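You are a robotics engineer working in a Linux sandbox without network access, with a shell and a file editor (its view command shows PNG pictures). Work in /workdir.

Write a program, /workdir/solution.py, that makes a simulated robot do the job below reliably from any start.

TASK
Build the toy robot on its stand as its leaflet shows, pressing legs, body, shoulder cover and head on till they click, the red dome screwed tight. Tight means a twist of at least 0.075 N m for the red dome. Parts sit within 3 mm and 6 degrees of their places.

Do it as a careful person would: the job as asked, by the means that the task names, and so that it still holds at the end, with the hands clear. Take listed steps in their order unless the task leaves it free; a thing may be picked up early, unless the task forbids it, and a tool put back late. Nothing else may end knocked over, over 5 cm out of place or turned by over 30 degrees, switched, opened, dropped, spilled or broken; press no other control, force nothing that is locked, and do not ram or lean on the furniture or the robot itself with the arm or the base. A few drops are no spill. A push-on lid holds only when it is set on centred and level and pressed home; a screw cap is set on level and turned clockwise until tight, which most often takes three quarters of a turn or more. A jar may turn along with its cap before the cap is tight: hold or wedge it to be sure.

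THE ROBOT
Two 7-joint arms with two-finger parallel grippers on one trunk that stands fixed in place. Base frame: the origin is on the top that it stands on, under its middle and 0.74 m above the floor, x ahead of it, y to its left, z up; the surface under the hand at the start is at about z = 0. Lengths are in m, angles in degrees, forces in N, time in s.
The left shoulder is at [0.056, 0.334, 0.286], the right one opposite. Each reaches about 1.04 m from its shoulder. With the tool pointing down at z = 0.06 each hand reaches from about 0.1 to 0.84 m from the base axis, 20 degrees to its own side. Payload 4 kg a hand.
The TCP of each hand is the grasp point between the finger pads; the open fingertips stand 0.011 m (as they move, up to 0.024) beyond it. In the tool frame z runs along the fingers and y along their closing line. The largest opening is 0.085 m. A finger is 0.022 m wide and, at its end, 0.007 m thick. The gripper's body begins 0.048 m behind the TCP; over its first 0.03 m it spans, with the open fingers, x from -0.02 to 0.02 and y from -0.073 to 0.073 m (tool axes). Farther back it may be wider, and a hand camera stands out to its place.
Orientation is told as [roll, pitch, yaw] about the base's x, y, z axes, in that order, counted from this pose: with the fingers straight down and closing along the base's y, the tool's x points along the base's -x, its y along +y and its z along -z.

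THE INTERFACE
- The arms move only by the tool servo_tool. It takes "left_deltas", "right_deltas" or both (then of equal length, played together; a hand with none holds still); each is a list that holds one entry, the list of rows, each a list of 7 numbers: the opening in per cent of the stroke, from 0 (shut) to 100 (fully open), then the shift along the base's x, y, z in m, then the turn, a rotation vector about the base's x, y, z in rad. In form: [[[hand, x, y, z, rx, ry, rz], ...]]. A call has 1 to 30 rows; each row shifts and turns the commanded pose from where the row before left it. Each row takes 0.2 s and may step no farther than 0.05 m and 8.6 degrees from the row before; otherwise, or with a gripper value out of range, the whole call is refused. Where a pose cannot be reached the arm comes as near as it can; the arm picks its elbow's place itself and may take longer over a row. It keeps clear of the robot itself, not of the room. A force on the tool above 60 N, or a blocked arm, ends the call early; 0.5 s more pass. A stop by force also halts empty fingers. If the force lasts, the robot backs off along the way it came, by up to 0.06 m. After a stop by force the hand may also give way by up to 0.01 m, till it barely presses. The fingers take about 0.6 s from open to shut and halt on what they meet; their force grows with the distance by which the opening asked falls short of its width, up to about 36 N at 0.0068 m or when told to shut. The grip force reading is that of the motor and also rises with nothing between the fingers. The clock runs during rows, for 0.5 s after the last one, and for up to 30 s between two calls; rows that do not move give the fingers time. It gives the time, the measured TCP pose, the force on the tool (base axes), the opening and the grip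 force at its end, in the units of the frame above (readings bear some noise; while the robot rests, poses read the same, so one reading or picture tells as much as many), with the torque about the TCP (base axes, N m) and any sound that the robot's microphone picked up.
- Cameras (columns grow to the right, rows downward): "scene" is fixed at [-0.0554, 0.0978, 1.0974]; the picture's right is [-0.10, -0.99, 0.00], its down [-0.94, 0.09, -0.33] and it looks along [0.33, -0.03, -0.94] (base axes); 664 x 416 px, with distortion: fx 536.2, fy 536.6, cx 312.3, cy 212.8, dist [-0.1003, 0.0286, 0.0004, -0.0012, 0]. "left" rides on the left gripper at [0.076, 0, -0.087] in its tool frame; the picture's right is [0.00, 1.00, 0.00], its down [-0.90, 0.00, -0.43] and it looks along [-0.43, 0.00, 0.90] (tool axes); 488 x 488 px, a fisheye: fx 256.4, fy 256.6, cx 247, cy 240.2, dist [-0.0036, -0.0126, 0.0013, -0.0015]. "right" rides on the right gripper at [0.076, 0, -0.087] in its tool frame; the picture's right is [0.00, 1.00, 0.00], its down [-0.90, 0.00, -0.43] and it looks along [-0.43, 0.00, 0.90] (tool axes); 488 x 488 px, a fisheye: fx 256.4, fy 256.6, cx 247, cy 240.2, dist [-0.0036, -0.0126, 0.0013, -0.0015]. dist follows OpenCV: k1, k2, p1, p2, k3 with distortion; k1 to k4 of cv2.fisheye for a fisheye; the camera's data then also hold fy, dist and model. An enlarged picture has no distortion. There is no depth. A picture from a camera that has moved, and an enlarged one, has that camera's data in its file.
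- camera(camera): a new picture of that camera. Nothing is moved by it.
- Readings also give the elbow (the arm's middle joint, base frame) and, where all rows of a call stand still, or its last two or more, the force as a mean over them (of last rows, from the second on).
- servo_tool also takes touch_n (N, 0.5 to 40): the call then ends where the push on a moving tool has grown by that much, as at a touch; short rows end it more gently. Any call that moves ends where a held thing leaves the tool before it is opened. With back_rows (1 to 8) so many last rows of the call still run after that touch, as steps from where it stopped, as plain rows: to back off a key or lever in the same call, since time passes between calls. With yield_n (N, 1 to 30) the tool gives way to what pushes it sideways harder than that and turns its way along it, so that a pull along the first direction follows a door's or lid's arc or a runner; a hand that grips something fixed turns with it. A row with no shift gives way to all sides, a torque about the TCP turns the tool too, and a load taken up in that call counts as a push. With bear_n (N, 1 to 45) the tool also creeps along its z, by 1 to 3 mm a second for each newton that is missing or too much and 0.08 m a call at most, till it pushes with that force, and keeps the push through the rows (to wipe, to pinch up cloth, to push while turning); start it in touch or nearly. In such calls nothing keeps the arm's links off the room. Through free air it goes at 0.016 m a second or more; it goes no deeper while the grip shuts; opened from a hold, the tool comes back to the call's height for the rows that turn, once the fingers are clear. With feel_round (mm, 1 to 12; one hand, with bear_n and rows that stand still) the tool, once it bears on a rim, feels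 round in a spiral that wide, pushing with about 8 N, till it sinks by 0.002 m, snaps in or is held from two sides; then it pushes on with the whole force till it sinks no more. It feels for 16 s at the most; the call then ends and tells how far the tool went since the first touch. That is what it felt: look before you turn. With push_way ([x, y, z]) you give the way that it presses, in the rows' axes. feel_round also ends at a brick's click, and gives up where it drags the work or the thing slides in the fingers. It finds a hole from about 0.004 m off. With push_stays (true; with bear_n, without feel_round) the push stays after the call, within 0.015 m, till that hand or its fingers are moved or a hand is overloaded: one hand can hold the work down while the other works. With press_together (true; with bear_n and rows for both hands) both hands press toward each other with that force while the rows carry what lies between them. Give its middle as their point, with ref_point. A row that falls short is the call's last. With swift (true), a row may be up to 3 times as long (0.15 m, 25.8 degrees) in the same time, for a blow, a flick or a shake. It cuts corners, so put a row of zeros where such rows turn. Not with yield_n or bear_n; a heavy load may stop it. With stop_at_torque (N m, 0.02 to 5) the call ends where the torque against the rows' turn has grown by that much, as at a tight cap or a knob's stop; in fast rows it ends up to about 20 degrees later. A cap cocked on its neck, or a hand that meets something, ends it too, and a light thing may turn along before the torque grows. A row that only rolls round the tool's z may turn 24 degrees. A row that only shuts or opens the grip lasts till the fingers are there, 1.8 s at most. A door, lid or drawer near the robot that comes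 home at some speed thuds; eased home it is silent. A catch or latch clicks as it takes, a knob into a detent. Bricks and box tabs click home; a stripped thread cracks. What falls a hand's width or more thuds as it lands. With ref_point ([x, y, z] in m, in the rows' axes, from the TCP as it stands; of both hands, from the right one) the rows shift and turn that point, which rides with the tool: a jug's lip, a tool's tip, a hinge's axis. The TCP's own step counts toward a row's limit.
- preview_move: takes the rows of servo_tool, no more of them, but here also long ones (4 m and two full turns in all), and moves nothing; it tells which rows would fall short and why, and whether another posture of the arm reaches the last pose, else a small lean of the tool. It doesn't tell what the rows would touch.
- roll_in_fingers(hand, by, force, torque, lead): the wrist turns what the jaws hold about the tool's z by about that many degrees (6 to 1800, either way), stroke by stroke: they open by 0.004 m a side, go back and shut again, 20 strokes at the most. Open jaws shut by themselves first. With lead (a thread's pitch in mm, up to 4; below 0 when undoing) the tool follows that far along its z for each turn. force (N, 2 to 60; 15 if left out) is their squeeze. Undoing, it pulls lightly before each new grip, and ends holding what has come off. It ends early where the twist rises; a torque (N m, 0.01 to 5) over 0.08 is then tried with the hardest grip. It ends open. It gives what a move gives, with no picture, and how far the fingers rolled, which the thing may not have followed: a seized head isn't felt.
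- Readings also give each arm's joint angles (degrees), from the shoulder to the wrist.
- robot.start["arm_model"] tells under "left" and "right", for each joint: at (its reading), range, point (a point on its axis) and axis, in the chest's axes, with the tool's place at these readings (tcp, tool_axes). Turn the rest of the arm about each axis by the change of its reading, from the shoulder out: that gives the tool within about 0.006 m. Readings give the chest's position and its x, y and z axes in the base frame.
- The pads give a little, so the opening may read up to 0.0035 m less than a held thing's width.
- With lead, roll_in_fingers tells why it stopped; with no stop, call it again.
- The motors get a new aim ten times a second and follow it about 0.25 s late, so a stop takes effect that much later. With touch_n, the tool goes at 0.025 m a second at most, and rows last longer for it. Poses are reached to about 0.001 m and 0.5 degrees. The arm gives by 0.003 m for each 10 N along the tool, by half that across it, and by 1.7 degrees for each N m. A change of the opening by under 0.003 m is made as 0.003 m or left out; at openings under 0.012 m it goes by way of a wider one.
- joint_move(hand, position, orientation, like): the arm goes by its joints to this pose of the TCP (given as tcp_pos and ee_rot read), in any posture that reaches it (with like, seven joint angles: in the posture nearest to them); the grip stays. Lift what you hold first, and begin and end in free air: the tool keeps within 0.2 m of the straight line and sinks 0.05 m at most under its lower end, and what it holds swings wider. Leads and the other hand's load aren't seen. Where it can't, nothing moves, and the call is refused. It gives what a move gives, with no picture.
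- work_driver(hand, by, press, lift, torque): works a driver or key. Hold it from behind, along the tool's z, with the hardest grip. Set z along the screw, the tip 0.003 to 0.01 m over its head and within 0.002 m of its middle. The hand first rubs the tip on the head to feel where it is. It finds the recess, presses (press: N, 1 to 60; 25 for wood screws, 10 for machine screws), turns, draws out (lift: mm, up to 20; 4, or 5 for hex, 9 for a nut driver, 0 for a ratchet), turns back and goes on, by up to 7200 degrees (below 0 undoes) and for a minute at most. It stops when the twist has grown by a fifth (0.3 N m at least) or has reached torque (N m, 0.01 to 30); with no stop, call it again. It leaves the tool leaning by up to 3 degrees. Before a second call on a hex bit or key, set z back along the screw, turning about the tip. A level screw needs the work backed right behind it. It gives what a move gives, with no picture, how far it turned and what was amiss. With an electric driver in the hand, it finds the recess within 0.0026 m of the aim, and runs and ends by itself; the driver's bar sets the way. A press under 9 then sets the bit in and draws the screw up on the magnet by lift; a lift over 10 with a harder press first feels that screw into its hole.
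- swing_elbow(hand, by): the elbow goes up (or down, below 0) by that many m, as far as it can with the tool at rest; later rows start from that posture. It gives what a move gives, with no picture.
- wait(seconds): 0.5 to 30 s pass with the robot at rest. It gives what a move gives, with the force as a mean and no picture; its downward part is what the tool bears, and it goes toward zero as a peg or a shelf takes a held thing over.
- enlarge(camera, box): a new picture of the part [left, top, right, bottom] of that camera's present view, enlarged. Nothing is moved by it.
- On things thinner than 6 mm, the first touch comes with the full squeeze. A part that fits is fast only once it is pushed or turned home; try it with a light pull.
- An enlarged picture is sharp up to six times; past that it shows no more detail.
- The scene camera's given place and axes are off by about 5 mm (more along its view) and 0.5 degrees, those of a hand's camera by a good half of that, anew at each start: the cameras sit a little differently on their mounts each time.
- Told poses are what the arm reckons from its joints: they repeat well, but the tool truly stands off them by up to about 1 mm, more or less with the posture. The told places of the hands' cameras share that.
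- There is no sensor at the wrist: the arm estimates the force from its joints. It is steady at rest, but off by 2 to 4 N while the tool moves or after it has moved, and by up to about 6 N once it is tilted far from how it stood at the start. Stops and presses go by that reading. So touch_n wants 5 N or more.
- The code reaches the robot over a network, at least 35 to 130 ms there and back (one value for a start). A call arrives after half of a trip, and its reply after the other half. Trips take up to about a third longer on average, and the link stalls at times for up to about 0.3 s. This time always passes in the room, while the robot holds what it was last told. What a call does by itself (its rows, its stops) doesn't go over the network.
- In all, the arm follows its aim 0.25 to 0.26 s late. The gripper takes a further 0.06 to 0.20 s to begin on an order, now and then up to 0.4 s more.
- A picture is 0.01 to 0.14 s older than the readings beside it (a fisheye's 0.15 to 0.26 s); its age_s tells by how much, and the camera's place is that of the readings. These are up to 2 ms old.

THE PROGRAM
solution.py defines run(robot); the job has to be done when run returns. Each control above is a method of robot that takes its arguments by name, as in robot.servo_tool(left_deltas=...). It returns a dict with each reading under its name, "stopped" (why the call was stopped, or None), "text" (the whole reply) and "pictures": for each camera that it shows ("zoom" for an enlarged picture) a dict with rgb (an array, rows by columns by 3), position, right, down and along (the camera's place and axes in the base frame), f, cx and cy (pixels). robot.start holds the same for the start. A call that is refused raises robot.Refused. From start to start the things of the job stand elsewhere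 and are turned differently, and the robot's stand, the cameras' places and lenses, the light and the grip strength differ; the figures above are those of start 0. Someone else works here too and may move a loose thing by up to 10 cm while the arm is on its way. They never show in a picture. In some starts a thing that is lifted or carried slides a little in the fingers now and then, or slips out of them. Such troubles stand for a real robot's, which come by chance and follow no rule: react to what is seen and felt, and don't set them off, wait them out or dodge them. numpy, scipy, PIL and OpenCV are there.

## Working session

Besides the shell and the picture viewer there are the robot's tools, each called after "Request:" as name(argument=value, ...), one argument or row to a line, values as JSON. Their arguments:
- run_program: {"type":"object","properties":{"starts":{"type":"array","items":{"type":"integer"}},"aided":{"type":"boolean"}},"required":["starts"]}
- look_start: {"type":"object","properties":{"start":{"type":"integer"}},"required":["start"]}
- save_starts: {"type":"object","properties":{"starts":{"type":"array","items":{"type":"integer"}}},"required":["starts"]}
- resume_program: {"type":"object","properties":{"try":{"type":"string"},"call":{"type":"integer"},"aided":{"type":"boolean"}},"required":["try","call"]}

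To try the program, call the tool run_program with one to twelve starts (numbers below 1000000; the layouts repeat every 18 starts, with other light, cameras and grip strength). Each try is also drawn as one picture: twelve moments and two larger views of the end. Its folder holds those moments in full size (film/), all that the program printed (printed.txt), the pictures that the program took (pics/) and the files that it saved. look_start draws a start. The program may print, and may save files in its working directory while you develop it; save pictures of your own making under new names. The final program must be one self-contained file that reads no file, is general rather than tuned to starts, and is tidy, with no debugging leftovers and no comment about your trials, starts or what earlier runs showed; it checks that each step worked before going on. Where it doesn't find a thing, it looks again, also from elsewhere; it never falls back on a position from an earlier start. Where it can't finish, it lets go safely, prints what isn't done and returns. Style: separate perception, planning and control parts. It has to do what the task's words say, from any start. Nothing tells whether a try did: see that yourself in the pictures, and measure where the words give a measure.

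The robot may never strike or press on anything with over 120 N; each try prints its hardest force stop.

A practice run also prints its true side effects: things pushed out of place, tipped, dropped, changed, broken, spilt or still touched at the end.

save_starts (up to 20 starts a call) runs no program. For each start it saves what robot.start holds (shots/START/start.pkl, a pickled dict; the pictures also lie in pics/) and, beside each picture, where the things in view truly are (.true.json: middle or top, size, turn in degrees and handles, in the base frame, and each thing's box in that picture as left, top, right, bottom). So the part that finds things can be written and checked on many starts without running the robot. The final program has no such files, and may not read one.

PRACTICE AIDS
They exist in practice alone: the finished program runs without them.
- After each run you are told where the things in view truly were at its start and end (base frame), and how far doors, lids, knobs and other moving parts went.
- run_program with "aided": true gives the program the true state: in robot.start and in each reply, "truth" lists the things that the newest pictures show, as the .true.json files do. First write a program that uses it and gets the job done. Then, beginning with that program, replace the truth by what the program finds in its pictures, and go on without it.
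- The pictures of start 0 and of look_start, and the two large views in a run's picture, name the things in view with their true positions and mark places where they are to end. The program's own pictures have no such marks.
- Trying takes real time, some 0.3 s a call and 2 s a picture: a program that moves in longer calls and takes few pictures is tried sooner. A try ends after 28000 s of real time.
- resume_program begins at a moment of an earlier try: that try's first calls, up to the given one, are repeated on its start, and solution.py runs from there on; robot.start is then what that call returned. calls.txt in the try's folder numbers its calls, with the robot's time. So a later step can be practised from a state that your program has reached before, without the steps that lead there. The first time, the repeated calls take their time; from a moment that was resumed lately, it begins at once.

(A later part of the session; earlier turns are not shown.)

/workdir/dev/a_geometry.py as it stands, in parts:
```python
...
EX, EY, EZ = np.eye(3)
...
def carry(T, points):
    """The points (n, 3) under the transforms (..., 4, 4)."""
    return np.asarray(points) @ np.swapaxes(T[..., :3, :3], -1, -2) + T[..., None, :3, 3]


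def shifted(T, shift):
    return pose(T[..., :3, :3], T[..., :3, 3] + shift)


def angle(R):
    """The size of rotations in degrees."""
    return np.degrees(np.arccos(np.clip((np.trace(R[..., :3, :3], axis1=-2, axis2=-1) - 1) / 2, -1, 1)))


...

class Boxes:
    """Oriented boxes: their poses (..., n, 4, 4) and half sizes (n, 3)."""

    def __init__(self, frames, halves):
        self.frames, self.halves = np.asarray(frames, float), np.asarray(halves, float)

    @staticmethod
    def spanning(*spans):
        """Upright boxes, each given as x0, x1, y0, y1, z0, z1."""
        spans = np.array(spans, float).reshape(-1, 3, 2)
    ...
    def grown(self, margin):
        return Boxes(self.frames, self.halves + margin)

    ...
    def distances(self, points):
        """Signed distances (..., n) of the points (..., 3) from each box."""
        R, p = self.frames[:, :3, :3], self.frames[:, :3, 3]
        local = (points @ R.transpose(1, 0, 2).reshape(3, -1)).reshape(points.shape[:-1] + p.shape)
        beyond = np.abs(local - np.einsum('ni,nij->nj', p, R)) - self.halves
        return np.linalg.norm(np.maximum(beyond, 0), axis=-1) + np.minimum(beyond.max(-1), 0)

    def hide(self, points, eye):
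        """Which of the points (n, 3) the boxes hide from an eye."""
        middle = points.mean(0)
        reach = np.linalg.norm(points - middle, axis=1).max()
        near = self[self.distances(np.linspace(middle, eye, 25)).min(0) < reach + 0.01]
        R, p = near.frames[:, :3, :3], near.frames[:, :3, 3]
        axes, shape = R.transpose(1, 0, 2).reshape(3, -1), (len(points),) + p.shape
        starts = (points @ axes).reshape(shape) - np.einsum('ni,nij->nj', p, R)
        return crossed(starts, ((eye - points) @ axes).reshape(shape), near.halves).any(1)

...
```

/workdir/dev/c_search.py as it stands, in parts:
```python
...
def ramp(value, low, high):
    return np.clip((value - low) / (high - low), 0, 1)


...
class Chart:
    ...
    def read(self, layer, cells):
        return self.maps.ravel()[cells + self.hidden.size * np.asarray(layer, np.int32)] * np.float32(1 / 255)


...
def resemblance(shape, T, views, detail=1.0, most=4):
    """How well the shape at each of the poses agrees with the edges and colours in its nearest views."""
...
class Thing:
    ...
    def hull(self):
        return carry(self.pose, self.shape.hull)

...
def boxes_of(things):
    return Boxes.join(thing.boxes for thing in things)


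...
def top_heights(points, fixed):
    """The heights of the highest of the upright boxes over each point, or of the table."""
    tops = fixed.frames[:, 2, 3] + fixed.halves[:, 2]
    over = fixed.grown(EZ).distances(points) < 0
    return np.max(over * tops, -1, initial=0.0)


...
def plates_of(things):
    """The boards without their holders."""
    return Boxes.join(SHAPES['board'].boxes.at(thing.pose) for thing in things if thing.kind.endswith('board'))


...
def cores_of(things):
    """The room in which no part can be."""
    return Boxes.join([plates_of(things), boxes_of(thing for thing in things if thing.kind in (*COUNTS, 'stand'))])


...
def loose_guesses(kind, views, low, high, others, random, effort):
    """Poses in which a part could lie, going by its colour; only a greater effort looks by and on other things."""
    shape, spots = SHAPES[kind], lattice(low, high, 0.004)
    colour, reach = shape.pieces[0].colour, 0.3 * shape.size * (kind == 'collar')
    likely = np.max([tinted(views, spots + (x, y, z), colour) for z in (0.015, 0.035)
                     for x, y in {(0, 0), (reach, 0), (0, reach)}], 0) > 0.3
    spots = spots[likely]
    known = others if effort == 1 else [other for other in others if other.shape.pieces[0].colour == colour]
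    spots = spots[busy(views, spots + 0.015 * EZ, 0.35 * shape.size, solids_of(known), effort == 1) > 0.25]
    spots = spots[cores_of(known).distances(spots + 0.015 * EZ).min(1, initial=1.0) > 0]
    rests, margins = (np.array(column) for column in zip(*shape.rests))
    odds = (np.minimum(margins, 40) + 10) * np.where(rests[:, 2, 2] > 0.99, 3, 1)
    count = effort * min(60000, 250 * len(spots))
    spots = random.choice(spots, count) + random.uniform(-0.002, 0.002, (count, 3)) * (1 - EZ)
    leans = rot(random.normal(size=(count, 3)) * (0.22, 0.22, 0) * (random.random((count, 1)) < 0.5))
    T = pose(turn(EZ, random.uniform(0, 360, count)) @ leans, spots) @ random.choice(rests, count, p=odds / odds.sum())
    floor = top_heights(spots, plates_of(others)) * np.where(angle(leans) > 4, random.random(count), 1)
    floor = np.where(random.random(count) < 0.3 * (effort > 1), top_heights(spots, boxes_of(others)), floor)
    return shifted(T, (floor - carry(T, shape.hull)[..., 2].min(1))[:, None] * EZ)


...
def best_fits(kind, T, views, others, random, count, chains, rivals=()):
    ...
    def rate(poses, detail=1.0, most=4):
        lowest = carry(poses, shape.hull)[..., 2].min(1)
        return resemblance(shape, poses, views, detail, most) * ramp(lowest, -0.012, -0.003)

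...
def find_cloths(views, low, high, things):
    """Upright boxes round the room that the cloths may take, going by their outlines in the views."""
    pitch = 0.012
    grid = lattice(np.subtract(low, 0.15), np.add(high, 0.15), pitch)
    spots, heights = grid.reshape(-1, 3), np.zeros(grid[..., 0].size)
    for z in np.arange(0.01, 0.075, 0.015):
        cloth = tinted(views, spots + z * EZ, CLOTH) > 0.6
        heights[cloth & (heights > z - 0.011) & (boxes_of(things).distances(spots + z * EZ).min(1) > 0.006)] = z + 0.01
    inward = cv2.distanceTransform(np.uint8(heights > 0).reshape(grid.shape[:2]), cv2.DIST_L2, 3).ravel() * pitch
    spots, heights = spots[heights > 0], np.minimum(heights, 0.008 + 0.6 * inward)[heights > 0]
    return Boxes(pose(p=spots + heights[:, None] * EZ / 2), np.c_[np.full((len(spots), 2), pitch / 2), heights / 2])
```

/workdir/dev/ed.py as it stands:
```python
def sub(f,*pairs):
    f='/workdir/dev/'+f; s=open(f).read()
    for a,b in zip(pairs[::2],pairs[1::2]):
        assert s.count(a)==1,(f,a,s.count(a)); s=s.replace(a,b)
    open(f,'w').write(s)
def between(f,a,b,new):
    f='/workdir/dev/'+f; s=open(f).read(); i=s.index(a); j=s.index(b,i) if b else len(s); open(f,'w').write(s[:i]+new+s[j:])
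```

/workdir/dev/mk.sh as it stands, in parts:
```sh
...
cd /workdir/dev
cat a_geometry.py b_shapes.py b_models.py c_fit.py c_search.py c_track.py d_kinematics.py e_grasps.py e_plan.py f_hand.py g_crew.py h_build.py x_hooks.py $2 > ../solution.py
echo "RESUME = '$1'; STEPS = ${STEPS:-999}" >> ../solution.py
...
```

```bash
cd /workdir/dev; sed -n 95,200p b_shapes.py; cat e_plan.py
```

```text
    return middle - size / 2, middle + size / 2


class Shape:
    """What a thing looks like and what room it takes; so many turns about z leave it alike, 0 if it is round."""

    def __init__(self, *pieces, step=2.0, turns=1, reversible=False):
        self.pieces, self.turns, self.reversible = pieces, turns, reversible
        solids = [p for p in pieces if p.face is None]
        self.boxes = Boxes(pose(p=[p.centre for p in solids]), [p.half for p in solids])
        corners = self.boxes.corners()
        self.low, self.high, self.hull = corners.min(0), corners.max(0), corners[ConvexHull(corners).vertices]
        self.middle, self.size = (self.low + self.high) / 2, np.linalg.norm(self.high - self.low)
        self.weight = np.average(self.boxes.frames[:, :3, 3], 0, self.boxes.halves.prod(1))
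        self.slab_middles = np.array([SLABS @ p.centre for p in solids])
        self.slab_halves = np.array([p.extents() for p in solids])
        self.step = step * MM
        owners = [solids.index(p) if p.face is None else -1 for p in pieces]
        self.edges = self.sample_edges(owners)
        self.patches = self.sample_patches(owners)

    def inside(self, points, owner):
        within = (np.abs((points @ SLABS.T)[:, None] - self.slab_middles) < self.slab_halves).all(2)
        return (within & (np.arange(within.shape[1]) != owner[:, None])).any(1)

    def sample_edges(self, owners):
        rows = [row + (owner, k, piece.colour) for k, (piece, owner) in enumerate(zip(self.pieces, owners))
                for row in piece.edges(self.step)]
        names = 'place', 'tangent', 'first', 'second', 'radius', 'crease', 'owner', 'piece', 'colour'
        e = {name: np.array(column) for name, column in zip(names, zip(*rows))}
        corner = e['place'] + e['radius'][:, None] * (e['first'] + e['second'])
        buried = [self.inside(corner + 0.15 * MM * e[a] - (e['radius'][:, None] + 0.15 * MM) * e[b], e['owner'])
                  for a, b in (('first', 'second'), ('second', 'first'))]
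        keep = ~(buried[0] & buried[1]) | (e['owner'] < 0)
        return {name: column[keep] for name, column in e.items()}

    def sample_patches(self, owners):
        rows = [row + (owner, piece.colour) for piece, owner in zip(self.pieces, owners)
                for row in piece.patches(2.5 * self.step)]
        p = {name: np.array(column) for name, column in zip(('place', 'normal', 'owner', 'colour'), zip(*rows))}
        keep = ~self.inside(p['place'] + 0.3 * MM * p['normal'], p['owner']) & (p['colour'] != ANY)
        for piece in self.pieces:
            if piece.face is not None:
                keep &= ~((np.abs(p['place'] - piece.centre) < piece.half + 0.5 * MM).all(1) & (p['owner'] >= 0))
        return {name: column[keep] for name, column in p.items()}

    def silhouette(self, eye):
        """The edge points that an eye sees: their numbers, their places, and the way out where they lie on a rim."""
        e = self.edges
        sight = unit(eye - e['place'])
        first, second = (e['first'] * sight).sum(1), (e['second'] * sight).sum(1)
        printed, rim = e['owner'] < 0, first * second < 0
        keep = np.where(printed, first > 0.2, rim | (e['crease'] & (first > 0.08) & (second > 0.08)))
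        out = np.where(rim[:, None], np.abs(second)[:, None] * e['first'] + np.abs(first)[:, None] * e['second'],
                       e['first'] + e['second'])
        out = np.where(printed[:, None], e['first'], unit(out))
        places = e['place'] + e['radius'][:, None] * out
        index = np.nonzero(keep)[0]
        index = index[~self.hides(places[index] + 0.4 * MM * out[index], e['owner'][index], eye)]
        return index, places[index], (out * (rim & ~printed)[:, None])[index]

    def facing(self, eye):
        """The numbers of the surface patches that an eye sees, and how squarely it sees them."""
        p = self.patches
        square = (unit(eye - p['place']) * p['normal']).sum(1)
        index = np.nonzero(square > 0.15)[0]
        index = index[~self.hides(p['place'][index] + 0.4 * MM * p['normal'][index], p['owner'][index], eye)]
        return index, square[index]

    def rests(self):
        """The poses in which it lies on a level top above the origin, with the tilt (degrees) that would tip it."""
        hull, weight, found = ConvexHull(self.hull), self.weight, []
        for plane in np.unique(hull.equations.round(6), axis=0):
            R = align(plane[:3], -EZ)
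            points = (hull.points - weight) @ R.T
            height = -points[:, 2].min()
            margin = -ConvexHull(points[points[:, 2] < 0.2 * MM - height, :2]).equations[:, 2].max()
            spin = abs(plane[2]) < 0.99 and any(abs(T[2, 2] - R[2, 2]) < 0.1 for T, _ in found)
            twin = spin and (self.turns in (0, 4) or self.turns == 2 and any(
                np.allclose(T[2, :2], -R[2, :2], atol=0.1) for T, _ in found))
            if margin > 0.05 * height and not twin and all(T[2, :3] @ R[2] < 0.99 for T, _ in found):
                found.append((pose(R, height * EZ - R @ weight), np.degrees(np.arctan(margin / height))))
        return found

    def likenesses(self, step=30):
        """The turns that leave it alike."""
        turns = pose(turn(EZ, np.arange(0, 360, 360 / self.turns if self.turns else step)))
        return np.concatenate([turns, turns @ pose(turn(EX, 180.0), 2 * self.middle)]) if self.reversible else turns

    def likest(self, T, goal):
        """The pose T, turned as near to the goal as leaves the shape alike."""
        options = T @ self.likenesses(1)
        return options[angle(inverse(goal) @ options).argmin()]

    def hides(self, points, owner, eye):
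        """Which of its own surface points the shape hides from an eye, all in its own frame."""
        hit = crossed((points @ SLABS.T)[:, None] - self.slab_middles, ((eye - points) @ SLABS.T)[:, None],
                      self.slab_halves)
        return (hit & (np.arange(hit.shape[1]) != owner[:, None])).any(1)


# ======================================================================================================================
# Planning: how a part gets from where it lies to its seat
# ======================================================================================================================

ROOM = Boxes.join([TABLE, WALL_AND_SHELF, SIDE_WALL, MAST])
PARKING = {'left': np.radians([-70, 21, 0, 81, 0, 78, -90]), 'right': np.radians([-42, 8, 0, 108, 0, 64, 48])}
VIEWING = (turn(EZ, np.arange(0.0, 360, 30))[:, None] @ turn(EX, np.array([0.0, -20, 20]))[:, None, None]
           @ turn(EY, np.array([0.0, -20, 20, -40]))[:, None, None, None]).reshape(-1, 3, 3) @ TOOL_DOWN
SHOVING = np.concatenate([VIEWING, turn(EZ, np.arange(0.0, 360, 20)) @ turn(EY, -58.0) @ TOOL_DOWN])
UNSEEN_HEIGHTS = ((0.0, 0.11), (0.49, 0.2), (0.54, 0.3))
STANDOFF, HOVER, REGRASP, DEAD_END = 0.07, 0.04, 2.2, 100.0


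class Bench:
    """What stands on the table, and the corners of the part of it that has been looked over."""

    def __init__(self):
        self.things, self.clutter = [], NOTHING
        self.low = self.high = np.zeros(2)

    def of_kind(self, kind):
        return [thing for thing in self.things if thing.kind == kind]

    def others(self, *without):
        return [thing for thing in self.things if thing not in without]

    def obstacles(self, *without):
        sides = [(-1.5, self.low[1] - 0.06), (self.high[1] + 0.06, 1.5)] if self.of_kind('leaflet') else [(-1.5, 1.5)]
        unseen = Boxes.spanning(*[(x, 0.7, *side, 0.0, z) for side in sides for x, z in UNSEEN_HEIGHTS])
        return Boxes.join([ROOM, unseen, self.clutter, boxes_of(self.others(*without))])

    def free_spots(self, part, count=24):
        """The level spots with the most room for a part."""
        spots = lattice((0.12, self.low[1] + 0.05), (0.46, self.high[1] - 0.05), 0.015).reshape(-1, 3)
        ring = 0.5 * part.shape.size * turn(EZ, np.arange(0.0, 360, 45)) @ EX
        heights = top_heights(spots[:, None] + ring, plates_of(self.things))
        spots = (spots + heights[:, :1] * EZ)[np.ptp(heights, axis=1) < MM]
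        room = Boxes.join([solids_of(self.others(part)), self.clutter]).distances(spots + 0.015 * EZ).min(1)
        worth = np.where(room > 0.5 * part.shape.size + 0.004, np.minimum(room, 0.08), -np.inf)
        worth, kept = worth - 0.03 * np.linalg.norm(spots - part.middle, axis=1), []
        while len(kept) < count and np.isfinite(worth).any():
            kept.append(spots[worth.argmax()])
            worth[np.linalg.norm(spots - kept[-1], axis=1) < 0.04] = -np.inf
        return np.reshape(kept, (-1, 3))


class Seat:
    """A place for a part on its hosts; a part that sits on two lies in line with them."""

    def __init__(self, joint, place, hosts):
        self.joint, self.place, self.hosts = joint, place, hosts

    @property
    def mouths(self):
        return np.array([carry(host.pose @ self.place, [self.joint.mouth])[0] for host in self.hosts])

    @property
    def pose(self):
        """The level pose straight under the mouths, which is the one to aim at even if the hosts lean."""
        mouths, across = self.mouths, (self.hosts[0].pose @ self.place)[:3, 0]
        if len(mouths) > 1:
            across = (mouths[1] - mouths[0]) * np.sign((mouths[1] - mouths[0]) @ across)
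        R = turn(EZ, heading(across))
        return pose(R, mouths.mean(0) - R @ self.joint.mouth)

    @property
    def overhang(self):
        """The level way from the peg to the part's axis; it leads away from the host."""
        return -self.pose[:3, :3] @ (self.joint.peg * (1 - EZ))

    def holds(self, part):
        return apart(part.shape, part.pose, self.pose) < 0.0035

    def offset(self, part):
        """Where the part's peg is, from the mouth."""
        return carry(part.shape.likest(part.pose, self.pose), [self.joint.peg])[0] - self.mouths.mean(0)

    def has_caught(self, part):
        """Whether the part has gone some way into a tight seat, about as it should."""
        x, y, z = self.offset(part)
        return (not self.joint.drop and np.hypot(x, y) < 0.004 and -self.joint.entry - 0.003 < z < -0.001
                and angle(inverse(self.pose) @ part.shape.likest(part.pose, self.pose)) < 15)

    def taken(self, kind, bench, *without):
        """Whether a part of this kind sits there."""
        peg = carry(self.pose, [self.joint.peg])[0]
        return any(np.linalg.norm((carry(thing.pose, [self.joint.peg])[0] - peg)[:2]) < 0.006
                   for thing in bench.of_kind(kind) if thing not in without)


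def seats_on(kind, joint, hosts):
    groups = [hosts] if kind == 'hip' else [[host] for host in hosts]
    return [Seat(joint, place, group) for group in groups for place in joint.places]


@functools.cache
def jaw_boxes(width):
    """The room that the fingers take as they close on a thing of this width."""
    wide = finger_boxes(width + PLAY)
    return Boxes.join([finger_boxes(width)[:2], wide[:4], wide[4:].grown(1.5 * MM)])


def penalty(gaps, least, ample):
    return np.where(gaps < least, np.inf, ramp(gaps, ample, least))


def hand_costs(tools, widths, obstacles, strict=1.0):
    """What it costs to have the hand at each tool pose, for its tilt and for tight room."""
    tilts, widths = slant(-tools[..., :3, 2]), np.broadcast_to(widths, tools.shape[:-2])
    costs = np.where((tilts < 95) & (tools[..., 2, 3] > 0), (tilts / 55) ** 2, np.inf)
    for width in np.unique(widths):
        chosen = np.isfinite(costs) & (widths == width)
        costs[chosen] += penalty(jaw_boxes(width).at(tools[chosen]).gap(obstacles, 0.005), 0.0015 * strict, 0.005)
    chosen = np.isfinite(costs)
    costs[chosen] += penalty(PALM.at(tools[chosen]).gap(obstacles, 0.016), 0.002 + 0.004 * strict, 0.016)
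    return costs


class Arm:
    """One arm as the planner sees it, with the other one parked."""

    def __init__(self, side, chains):
        other = next(name for name in chains if name != side)
        self.side, self.chain = side, chains[side]
        self.partner = chains[other].boxes(PARKING[other])

    def postures(self, tools, obstacles):
        """The postures that reach the tool poses with the arm clear: the index of the pose, the posture, its cost."""
        index, q, awkward = self.chain.postures(tools)
        costs = 1.5 * awkward + penalty(self.chain.room(q, Boxes.join([obstacles, self.partner])), 0.008, 0.03)
        costs += penalty(PALM.at(tools).gap(Boxes.join([self.partner, self.chain.column.grown(0.015)])), 0.005, 0.02)[index]
        keep = costs < 3.0
        return index[keep], q[keep], costs[keep]

    def costs(self, tools):
        index, _, costs = self.postures(tools, ROOM)
        least = np.full(len(tools), np.inf)
        np.minimum.at(least, index, costs)
        return least

    def viewpoint(self, thing, bearing, distance, obstacles, others, near):
        """The cost and the posture for a good look down at a thing from about this bearing."""
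        swing, steep, farther = (v.ravel() for v in np.meshgrid([0, -25, 25, -50, 50], [36, 24, 48, 10], [1, 1.3, 1.7]))
        sights = -turn(EZ, 1.0 * bearing + swing) @ turn(EY, 1.0 * steep) @ EZ
        eyes = thing.middle - sights * distance * farther[:, None]
        probes = thing.middle + 0.6 * (thing.hull - thing.middle)
        hidden = np.array([others.hide(probes[probes[:, 2] >= thing.middle[2]], eye).mean() for eye in eyes])
        seen = sights @ (VIEWING @ CAMERA_AXES)
        x, y = np.moveaxis(seen[..., :2] / np.maximum(seen[..., 2:], 0.01), -1, 0)
        costs = (np.abs(swing) / 30 + np.abs(steep - 36) / 18 + 2 * (farther - 1) + 4 * hidden
                 + slant(-VIEWING[:, None, :, 2]) / 50 + np.where((np.abs(x) < 0.3) & (-0.5 < y) & (y < 0.22), 0, np.inf))
        order = np.argsort(costs, axis=None)[:np.isfinite(costs).sum()]
        for batch in np.array_split(order, len(order) // 120):
            turned, eye = np.unravel_index(batch, costs.shape)
            tools = pose(VIEWING[turned], eyes[eye] - VIEWING[turned] @ CAMERA_PLACE)
            clear = hand_boxes(STROKE).at(tools).gap(Boxes.join([obstacles, self.partner]), 0.03) > 0.022
            index, postures, awkward = self.postures(tools[clear], obstacles)
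            totals = costs.ravel()[batch[clear][index]] + awkward + 0.25 * np.abs(postures - near).max(1)
            if (awkward < 1.2).any():
                return totals.min(), postures[totals.argmin()]
        return np.inf, None

    def entrance(self, tool, shifts, hand, obstacles, near):
        """The posture at the first shift of the tool pose, if the hand can go straight from that to each shift."""
        ways = [shifted(tool, np.linspace(0, 1, 8)[1:, None] * shift) for shift in shifts]
        if hand.at(np.concatenate(ways)).gap(Boxes.join([obstacles, self.partner, self.chain.column]), 0.002).min() < 0.0:
            return None
        _, postures, costs = self.postures(tool[None], obstacles)
< truncated lines 271-300 >
...turn np.zeros(self.poses.shape[:2] + holds.shape[:2])
        poses, joint = self.poses[:, :, None, None], self.seat.joint
        tools = poses @ holds
        levers = carry(poses, centres[:, None, None])[..., 0, :] - carry(self.seat.pose, [joint.peg])
        twists = np.abs((np.cross(levers, EZ) * tools[..., :3, 1]).sum(-1)) / spreads[:, None]
        tipping = np.linalg.norm(levers[..., :2], axis=-1) / 0.02 * joint.clicks
        sights = unit(carry(tools, [CAMERA_PLACE]) - carry(poses, [self.shape.middle]))[..., 0, :]
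        blind = 0.6 * ramp(slant(sights), 25, 10) + 1.5 * ramp(sights @ self.seat.overhang, -0.002, -0.006)
        costs = 50 * self.drops[:, None, None, None] + 0.3 * twists + tipping ** 2 + blind
        if joint.screws:
            upright = (slant(-holds[..., :3, 2]) < 6) & (np.linalg.norm(holds[..., :2, 3], axis=-1) < 0.002)
            costs += np.where(upright, 0.0, 2 * REGRASP)
        return costs

    @staticmethod
    def arm_costs(arm, tools, costs, groups):
        """The arm's costs, worked out once for all holds that turn the tool alike."""
        _, likeness, grasp, half = np.indices(costs.shape, sparse=True)
        keys = np.broadcast_to((likeness * (groups.max() + 1) + groups[grasp]) * 2 + half, costs.shape)
        order = np.argsort(costs, axis=None)[:np.isfinite(costs).sum()]
        used, first = np.unique(keys.ravel()[order], return_index=True)
        table = np.full(keys.max() + 1, np.inf)
        table[used] = arm.costs(tools.reshape(-1, 4, 4)[order[first]])
        return table[keys]

    @property
    def leaving(self):
        return self.costs.min((1, 2))

    @property
    def taking(self):
        return self.costs[:, 0].min(1) + grasps_of(self.shape).flaws[:, None]

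    def strike(self, side, grasp, half, likeness=slice(None)):
        """Rules out a hold that has failed a closer check, and doubts those that turn the tool alike."""
        groups, costs = grasps_of(self.shape).groups, self.costs[side % len(self.costs)]
        costs[:, likeness, groups == groups[grasp], half] += 0.7
        costs[:, likeness, grasp, half] = np.inf


def grounded(shape, T):
    """The pose in which the shape, turned as in T, touches the table at the origin."""
    corners = shape.hull @ T[:3, :3].T
    return pose(T[:3, :3], -corners.mean(0) * (1 - EZ) - corners[:, 2].min() * EZ)


class Placing(NamedTuple):
    """Where to leave a part: the seat if any, its pose in that, how far above it is let go, the posture over it."""
    seat: Seat
    lie: np.ndarray
    drop: float
    posture: np.ndarray = None

    @property
    def pose(self):
        return self.seat.pose @ self.lie if self.seat else self.lie


class Pick(NamedTuple):
    """How to take a part: its pose, the tool's pose in it, the posture from which the hand goes in, where it goes."""
    arm: Arm
    pose: np.ndarray
    grasp: int
    half: int
    hold: np.ndarray
    posture: np.ndarray
    placing: Placing = None


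class Itinerary:
    """The cheapest ways of a part to one of the seats, by way of a holder or the table where it needs another grip."""

    def __init__(self, bench, arms, part, seats, regrasp, failed=()):
        self.bench, self.arms, self.part, self.grasps = bench, arms, part, grasps_of(part.shape)
        self.obstacles, self.regrasp, self.checks, shape = bench.obstacles(part), regrasp, 250, part.shape
        self.failed = [(arms.index(pick.arm), pick.grasp, pick.half) for pick in failed]
        self.goals = [self.berth(seat.pose, seat) for seat in seats]
        holder = HOLDERS.get(part.kind)
        holders = seats_on(part.kind, holder, bench.of_kind(holder.host)) if holder else []
        self.stops = [self.berth(seat.pose, seat) for seat in holders
                      if not seat.taken(part.kind, bench, part) and self.fits(seat)]
        for T, margin in shape.rests:
            rolls = not shape.turns and abs(T[2, 2]) < 0.99
            if margin > 9:
                self.stops.append(Berth(shape, T, TABLE, [None], toll=1.4 * max(ramp(margin, 25, 10), rolls)))
        self.last_resort = Berth(shape, grounded(shape, part.pose), TABLE, [None])
        self.rate()

    def berth(self, T, seat=None):
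        """The berth at a pose, without the holds that have failed before."""
        berth = Berth(self.part.shape, T, self.obstacles, self.arms, seat)
        for hold in self.failed:
            berth.strike(*hold)
        return berth

    def fits(self, seat):
        others = Boxes.join([boxes_of(self.bench.others(self.part, *seat.hosts)), self.bench.clutter])
        return self.part.shape.boxes.at(seat.pose).gap(others) > 0.002

    def rate(self):
        """Works out what remains to be paid after each stop, and with each arm, grasp and half turn."""
        berths, taking = self.goals + self.stops, [stop.taking + stop.toll * self.regrasp for stop in self.stops]
        leaving = np.broadcast_arrays(*[berth.leaving for berth in berths], np.zeros((len(self.arms), 1, 1)))[:-1]
        onward = np.r_[np.zeros(len(self.goals)), np.full(len(self.stops), DEAD_END)]
        for _ in range(4):
            totals = leaving + onward[:, None, None, None]
            self.remaining, self.next = totals.min(0), totals.argmin(0)
            onward[len(self.goals):] = [min(self.regrasp + (each + self.remaining).min(), DEAD_END) for each in taking]
        for berth, value in zip(berths, onward):
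            berth.onward = value

    def totals(self, berth):
        """What the whole way from a berth costs, by arm, likeness, grasp and half turn."""
        return berth.costs[:, 0] + (self.grasps.flaws[:, None] + self.remaining)[:, None]

    def pick(self, T, postures, active, bound=DEAD_END):
        """The best way to take the part from a pose that has been checked all the way to a seat, or None."""
        start, switching = self.berth(T), [arm.side != active for arm in self.arms]
        while self.checks > 0:
            totals = self.totals(start) + 0.4 * np.reshape(switching, (-1, 1, 1, 1))
            if totals.min() > bound:
                break
            self.checks -= 1
            side, likeness, grasp, half = np.unravel_index(totals.argmin(), totals.shape)
            arm, T, hold = self.arms[side], start.poses[0, likeness], self.grasps.tools[grasp] @ HALF_TURN[half]
            tool, berth = T @ hold, (self.goals + self.stops)[self.next[side, grasp, half]]
            posture = arm.entrance(tool, [-STANDOFF * tool[:3, 2], STANDOFF * EZ], self.hand(grasp), self.obstacles,
                                   postures[arm.side])
            if posture is None:
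                start.strike(side, grasp, half, likeness)
                continue
            pick = Pick(arm, T, grasp, half, hold, posture)
            placing = next(self.placings(pick, [berth], 1.0), None)
            if placing and self.leads_on(pick, placing, berth, postures):
                return pick._replace(placing=placing)
            berth.strike(side, grasp, half)
            self.rate()
        return None

    def hand(self, grasp):
        return Boxes.join([jaw_boxes(self.grasps.widths[grasp]), PALM])

    def leads_on(self, pick, placing, berth, postures):
        """Whether the part can be carried to its placing and, if that is only a stop, be taken on from there."""
        arm, loaded = pick.arm, Boxes.join([self.hand(pick.grasp), self.part.shape.boxes.at(inverse(pick.hold))])
        router = Router(arm.chain, Boxes.join([self.obstacles, arm.partner]), loaded, [pick.posture, placing.posture])
        return router.route() and (berth in self.goals or self.pick(
            placing.pose, postures | {arm.side: placing.posture}, arm.side, berth.onward - self.regrasp + 2.0))

    def destination(self, pick, aside):
        """Where to bring the part as it is really held: as planned if that still goes; aside is on the table."""
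        berths = [berth for berth in self.goals + self.stops if not (aside and berth.seat)]
        planned = None if aside else self.checked(pick, pick.placing, 0.0)
        return planned or next(itertools.chain(self.placings(pick, berths, 0.0),
                                               self.placings(pick, [self.last_resort], 0.0)), None)

    def placings(self, pick, berths, strict):
        """The ways to leave the part in one of the berths, the best first."""
        grasps, grasp, hold, options = self.grasps, pick.grasp, pick.hold, []
        for berth in berths:
            costs = hand_costs(berth.poses @ hold, grasps.widths[grasp], self.obstacles if berth.seat else TABLE, strict)
            costs += berth.surcharges(hold[None, None], grasps.centres[[grasp]], grasps.spreads[[grasp]])[..., 0, 0]
            if berth.seat:
                costs += pick.arm.costs((berth.poses @ hold).reshape(-1, 4, 4)).reshape(costs.shape)
            order = np.argsort(costs, axis=None)[:min(np.isfinite(costs).sum(), 4 if berth.seat else 1)]
            options += [(costs.flat[k] + berth.onward, berth, *np.unravel_index(k, costs.shape)) for k in order]
        for _, berth, drop, likeness in sorted(options, key=lambda option: option[0]):
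            T = berth.poses[0, likeness]
            lies = [berth.lies[likeness]] if berth.seat else self.on_table(berth, T, pick.arm, grasp, hold, strict)
            yield from filter(None, (self.checked(pick, Placing(berth.seat, lie, berth.drops[drop]), strict)
                                     for lie in lies))

    def checked(self, pick, placing, strict):
        """The placing with its posture if the hand can get in and out, else None."""
        tool, hand = shifted(placing.pose, placing.drop * EZ) @ pick.hold, self.hand(pick.grasp)
        shifts = [HOVER * EZ, -STANDOFF * tool[:3, 2]]
        if placing.seat:
            out, aside = (placing.seat.joint.entry - placing.drop) * EZ, placing.seat.overhang
            shifts = [out + aside + HOVER * EZ, out + 0.008 * EZ, shifts[1]]
        posture = pick.arm.entrance(tool, shifts, hand.grown((strict - 1) * MM), self.obstacles, pick.posture)
        return None if posture is None else placing._replace(posture=posture)

    def on_table(self, berth, rest, arm, grasp, hold, strict):
        """Poses on free spots in which the part can be left so and then be taken with a better grip."""
        grasps = self.grasps
        moves = pose(turn(EZ, np.arange(0.0, 360, 30)), self.bench.free_spots(self.part)[:, None]).reshape(-1, 4, 4)
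        costs = hand_costs(moves @ rest @ hold, grasps.widths[grasp], self.obstacles, strict)
        moves, costs = moves[np.argsort(costs)[:120]], np.sort(costs)[:120]
        costs += arm.costs(moves @ rest @ hold)
        totals = self.totals(berth)
        ceiling, onward = totals.min() + 2.0, np.full(len(moves), np.inf if strict else DEAD_END)
        for _ in range(6):
            side, likeness, then, half = best = np.unravel_index(totals.argmin(), totals.shape)
            if totals[best] < ceiling:
                tools = moves @ berth.poses[0, likeness] @ grasps.tools[then] @ HALF_TURN[half]
                onward = np.minimum(onward, hand_costs(tools, grasps.widths[then], self.obstacles)
                                    + self.arms[side].costs(tools) + totals[best] - berth.costs[0, 0][best[1:]])
            totals[side, :, grasps.groups == grasps.groups[then]] = np.inf
        order = np.argsort(costs + onward)[:4]
        return moves[order[np.isfinite(costs + onward)[order]]] @ rest


class Shove(NamedTuple):
    """A push with the shut fingers: the tool's pose behind the part, the way, the posture from which it goes in."""
    arm: Arm
    tool: np.ndarray
    way: np.ndarray
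    posture: np.ndarray


def promising_slides(itinerary):
    """The clear slides of a part that let it be gripped or bring it nearer to a free spot, the best first."""
    part, spots = itinerary.part, itinerary.bench.free_spots(itinerary.part)
    ways = np.concatenate([length * turn(EZ, np.arange(0.0, 360, 20)) @ EX for length in (0.02, 0.04, 0.06)])
    tracks = shifted(part.pose, np.linspace(0, 1, 7)[:, None, None] * ways + 0.003 * EZ)
    gaps = part.shape.boxes.at(tracks).gap(itinerary.obstacles, 0.001)
    ways, spots = ways[gaps.min(0) > gaps[0] - 0.0015], spots[spots[:, 0] > 0.2] - part.middle
    gains = np.linalg.norm(spots, axis=1).min(initial=1) - np.linalg.norm(spots - ways[:, None], axis=2).min(1, initial=1)
    costs = np.minimum([itinerary.totals(itinerary.berth(shifted(part.pose, way))).min() for way in ways], DEAD_END)
    costs -= 40 * gains
    return ways[np.argsort(costs)[:np.sum(costs < DEAD_END - 0.4)]]


def shove_for(itinerary, postures):
    """A push that slides a hemmed-in part to where the fingers have more room for it, or None."""
    part, obstacles, hand = itinerary.part, itinerary.obstacles, hand_boxes(0.0)
    tips = carry(part.pose, [part.shape.weight]) - tip_reach(0.0) * SHOVING[:, :, 2]
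    tips[:, 2] = part.hull[:, 2].min() + 0.004 - carry(pose(SHOVING), hand.corners())[..., 2].min(1)
    entering = Boxes.join(hand.at(pose(p=-back * EZ)) for back in (0.0, 0.02, 0.04))
    for way in promising_slides(itinerary):
        tools = pose(SHOVING, tips - np.arange(0.01, 0.08, 0.002)[:, None, None] * unit(way))
        tools = tools[(entering.at(tools).gap(part.boxes, 0.004) > 0.003).argmax(0), np.arange(len(SHOVING))]
        way = way + 0.004 * unit(way)
        room = hand_costs(tools, 0.0, obstacles) + hand_costs(shifted(tools, way), 0.0, obstacles)
        tools, room = tools[np.isfinite(room)], room[np.isfinite(room)]
        costs = np.array([room + arm.costs(tools) for arm in itinerary.arms])
        for k in np.argsort(costs, axis=None)[:min(np.isfinite(costs).sum(), 10)]:
            arm, tool = itinerary.arms[k // len(tools)], tools[k % len(tools)]
            posture = arm.entrance(tool, [-STANDOFF * tool[:3, 2], way], hand, obstacles, postures[arm.side])
            if posture is not None:
                return Shove(arm, tool, way, posture)
    return None


class Doubt:
    """The odds of where a hole lies about the place where it is seen; they spread most along the line of sight."""

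    SPOTS = lattice((-0.005, -0.005), (0.0051, 0.0051), 0.0002)

    def __init__(self):
        self.odds = self.missed = np.ones(self.SPOTS.shape[:2])

    def renew(self, sight):
        """Starts from a new look; what was felt before still counts, but less."""
        along = unit(sight * (1 - EZ))
        distances = np.hypot(self.SPOTS @ along / (1.1 * MM), self.SPOTS @ np.cross(EZ, along) / (0.6 * MM))
        self.odds, self.missed = (1 + distances ** 2 / 4) ** -3, self.missed ** 0.7

    def likeliest(self):
        return self.SPOTS.reshape(-1, 3)[cv2.GaussianBlur(self.odds * self.missed, (0, 0), 2.0).argmax()]

    def rule_out(self, *spots):
        distances = np.min([np.linalg.norm((self.SPOTS - spot)[..., :2], axis=-1) for spot in spots], 0)
        self.missed = self.missed * (0.05 + 0.95 * ramp(distances, 0.35 * MM, 0.75 * MM))
```

```bash
cd /workdir/dev; cat > /tmp/e.py <<'E'
exec(open('ed.py').read())
sub('a_geometry.py','''    def hide(self, points, eye):
        """Which of the points (n, 3) the boxes hide''','''    def clearance(self, points):
        """The distance of each of many points from the nearest box."""
        return in_batches(lambda some: self.distances(some).min(-1, initial=1.0), points)

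    def hide(self, points, eye):
        """Which of the points (n, 3) the boxes hide''',
'''class Boxes:
''','''def in_batches(function, rows):
    """The function of many rows, worked out for a thousand at a time to spare memory."""
    return np.concatenate([function(some) for some in np.array_split(rows, len(rows) // 1000 + 1)])


class Boxes:
''')
sub('b_shapes.py','''    def likenesses(self, step=30):''','''    def lowest(self, T):
        """The height of its lowest point at each of the poses."""
        return in_batches(lambda some: (some[:, 2, :3] @ self.hull.T).min(1), T) + T[:, 2, 3]

    def likenesses(self, step=30):''')
sub('c_search.py','''    over = fixed.grown(EZ).distances(points) < 0
    return np.max(over * tops, -1, initial=0.0)''','''    return in_batches(lambda some: np.max((fixed.grown(EZ).distances(some) < 0) * tops, -1, initial=0.0), points)''',
'''cores_of(known).distances(spots + 0.015 * EZ).min(1, initial=1.0) > 0]''','''cores_of(known).clearance(spots + 0.015 * EZ) > 0]''',
'''    spots = random.choice(spots, count) + random.uniform(-0.002, 0.002, (count, 3)) * (1 - EZ)
''','''    floors = [top_heights(spots, boxes) for boxes in (plates_of(others), boxes_of(others))]
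    x, y, floor, top = random.choice(np.c_[spots[:, :2], np.transpose(floors)], count).T
    spots = np.c_[np.c_[x, y] + random.uniform(-0.002, 0.002, (count, 2)), 0 * x]
''','''    floor = top_heights(spots, plates_of(others)) * np.where(angle(leans) > 4, random.random(count), 1)
    floor = np.where(random.random(count) < 0.3 * (effort > 1), top_heights(spots, boxes_of(others)), floor)
    return shifted(T, (floor - carry(T, shape.hull)[..., 2].min(1))[:, None] * EZ)''','''    floor = floor * np.where(angle(leans) > 4, random.random(count), 1)
    floor = np.where(random.random(count) < 0.3 * (effort > 1), top, floor)
    return shifted(T, (floor - shape.lowest(T))[:, None] * EZ)''',
'''        lowest = carry(poses, shape.hull)[..., 2].min(1)
        return resemblance(shape, poses, views, detail, most) * ramp(lowest, -0.012, -0.003)''','''        return resemblance(shape, poses, views, detail, most) * ramp(shape.lowest(poses), -0.012, -0.003)''',
'''(boxes_of(things).distances(spots + z * EZ).min(1) > 0.006)]''','''(boxes_of(things).clearance(spots + z * EZ) > 0.006)]''')
sub('e_plan.py','''self.clutter]).distances(spots + 0.015 * EZ).min(1)''','''self.clutter]).clearance(spots + 0.015 * EZ)''')
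E
python3 /tmp/e.py; python3 t_mem.py
```

```text
loaded 88.16796875
12 [(922, 922, 3), (922, 922, 3)] 150.8203125 {'stand': 8, 'foot': 14, 'leg': 24, 'hip': 12, 'body': 24, 'battery': 12, 'panel': 12, 'cover': 12, 'arm': 20, 'collar': 8, 'head': 12, 'dome': 12, 'antenna': 16, 'board': 8, 'slot board': 17, 'post board': 12, 'leaflet': 8}
    level_guesses board 163 MB base 0
    best_fits board 235 MB base 56
429.484375
body 430
cover 430
hip 430
foot 430
panel 430
collar 453
antenna 454
head 454
arm 454
dome 454
battery 454
    loose_guesses leg 106 MB base 285
    best_fits leg 58 MB base 338
leg 541
540.828125 276.999372
    loose_guesses head 106 MB base 277
    best_fits head 58 MB base 308
head 540.828125
    loose_guesses body 106 MB base 277
    best_fits body 58 MB base 308
body 540.828125
    loose_guesses battery 106 MB base 277
    best_fits battery 58 MB base 308
battery 540.828125
```

```bash
cd /workdir/dev; grep -n "\.tones(\|sample(" *.py | grep -v "^t_"; cat c_track.py
```

```text
c_fit.py:90:def sample(image, pixels):
c_fit.py:127:        before, level, after = (sample(self.view.tones(blur), across + k * along) for k in (-1, 0, 1))
devfit.py:91:    return sample(v.rgb,v.project(np.stack([X,Y,X*0+z],-1))[0])


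# ======================================================================================================================
# Perception: keeping track of things that have been found
# ======================================================================================================================

def sure(thing):
    return thing.share > SURE.get(thing.kind, 0.45)


def refit(thing, views, others, prior, spread=0.002):
    """The thing where the views show it, near where it is believed to be."""
    blockers = boxes_of(others)
    T = fit(thing.shape, thing.pose, views, blockers, spread, prior)[0]
    return Thing(thing.kind, T, evidence(thing.shape, T, views, blockers)[0])


def reconsider(thing, views, others):
    """The best fit of the thing and of the poses that look like its own."""
    def weight(option):
        return evidence(option.shape, option.pose, views, boxes_of(others))[1]

    poses = lookalikes(thing.shape, thing.pose)
    poses = poses[poses[:, 2, 2] > 0.99] if thing.kind in FURNISHINGS else poses
    return max((refit(Thing(thing.kind, T), views, others, resting(thing.kind), 0.003) for T in poses), key=weight)


def toy_on(stand, parts):
    """The stand with the parts that are built on it, as one thing."""
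    SHAPES['toy'] = Shape(*[piece.moved(inverse(stand.pose) @ thing.pose) for thing in [stand, *parts]
                            for piece in thing.shape.pieces], step=3.0)
    return Thing('toy', stand.pose)


def nearby(thing, views, others, random):
    """The best fit of the thing within a few centimetres."""
    T = jiggled(thing.shape, np.repeat(thing.pose[None], 40000, 0), 0.01, 20, random, thing.kind in FURNISHINGS)
    return max([thing, *best_fits(thing.kind, T, views, others, random, 1, 60)], key=lambda option: option.share)


def showing(things, view, others):
    """The share of the things' edges that a view shows just where they are believed to be, and their number."""
    found, expected = np.sum([edges_found(thing.shape, thing.pose, view, boxes_of(others)) for thing in things], 0)
    return found / (expected + 8), found


class Imprint:
    """The edges of a held thing just where one view showed them; later views are compared with that."""

    def __init__(self, thing, tool, view, others):
        self.kind, self.shape, self.others = thing.kind, thing.shape, others
        self.edges, self.middle = thing.shape.edges, thing.shape.middle
        self.first = refit(thing, [view], others, held_belief(tool, thing.middle - view.eye, 0.03), 0.0012)
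        outline = Outline(thing.shape, self.first.pose, view, boxes_of(others))
        (miss, quality), across = outline.match(0.0007), unit(outline.pulls()) @ thing.pose[:3, :3]
        columns = outline.index, outline.local + miss[:, None] * across, outline.outward[:, None] * across
        self.points = [column[quality > 0.25] for column in columns]

    def __len__(self):
        return len(self.points[0])

    def silhouette(self, _eye):
        return self.points

    def recurring(self, T, view):
        """The thing at the pose T, with the share of the edges that a view shows again there."""
        outline = Outline(self, T, view, boxes_of(self.others))
        found = (outline.match(0.00015)[1] > 0.12) @ outline.weight if len(outline) > 3 else 0.0
        return Thing(self.kind, T, found / (max(outline.weight.sum(), 0.5 * len(self)) + 1))

    def slides(self, T, tool, view):
        """The poses that suit the view best, of those that a slide and a turn between the pads would give."""
        axes, centre = tool[:3, :3], tool[:3, 3]
        shifts = np.stack(np.meshgrid(np.arange(-15, 16), 0, np.arange(-15, 16)), -1).reshape(-1, 3) * MM @ axes.T
        R = turn(axes[:, 1], np.arange(-39.0, 40, 3))[:, None]
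        T = pose(R, centre + shifts - R @ centre).reshape(-1, 4, 4) @ T
        return distinct(self.shape, T[np.argsort(-resemblance(self.shape, T, [view]))[:400]], 10, 0.002, 10)

    def follow(self, T, tool, view):
        """The thing as a view shows it; the farther that is from the pose T, the better it has to suit."""
        def worth(option):
            turned, moved = angle(inverse(T) @ option.pose), apart(self.shape, T, option.pose)
            return option.share - min(0.025 * turned, 0.08) - min(10 * moved, 0.08)

        def fitted(start, spread, degrees, deep=0.05 * MM):
            prior = held_belief(tool, carry(T, [self.middle])[0] - view.eye, degrees, deep)
            return self.recurring(fit(self, start, [view], boxes_of(self.others), spread, prior)[0], view)

        near = max(self.recurring(T, view), fitted(T, 0.001, 0.03), fitted(T, 0.002, 0.03), key=worth)
        near = max(near, fitted(near.pose, 0.002, 2.0), key=worth)
        far = [fitted(start, 0.0012, 4.0, 0.003) for start in self.slides(T, tool, view)] if worth(near) < 0.68 else []
        note('follow', len(self), round(near.share, 2), np.round([option.share for option in far], 2))
        return max([near, *(option for option in far if option.share > 0.72)], key=worth)


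def held_belief(tool, sight, degrees, deep=0.05 * MM):
    """How a held thing may have moved: it turns about the closing line only, and one view shows little of its depth."""
    prior = belief(0.001, (min(degrees, 0.5), degrees, min(degrees, 0.5)), tool[:3, :3])
    prior[:3, :3] += np.outer(unit(sight), unit(sight)) * (1 / deep ** 2 - 1 / 0.001 ** 2)
    return prior
```

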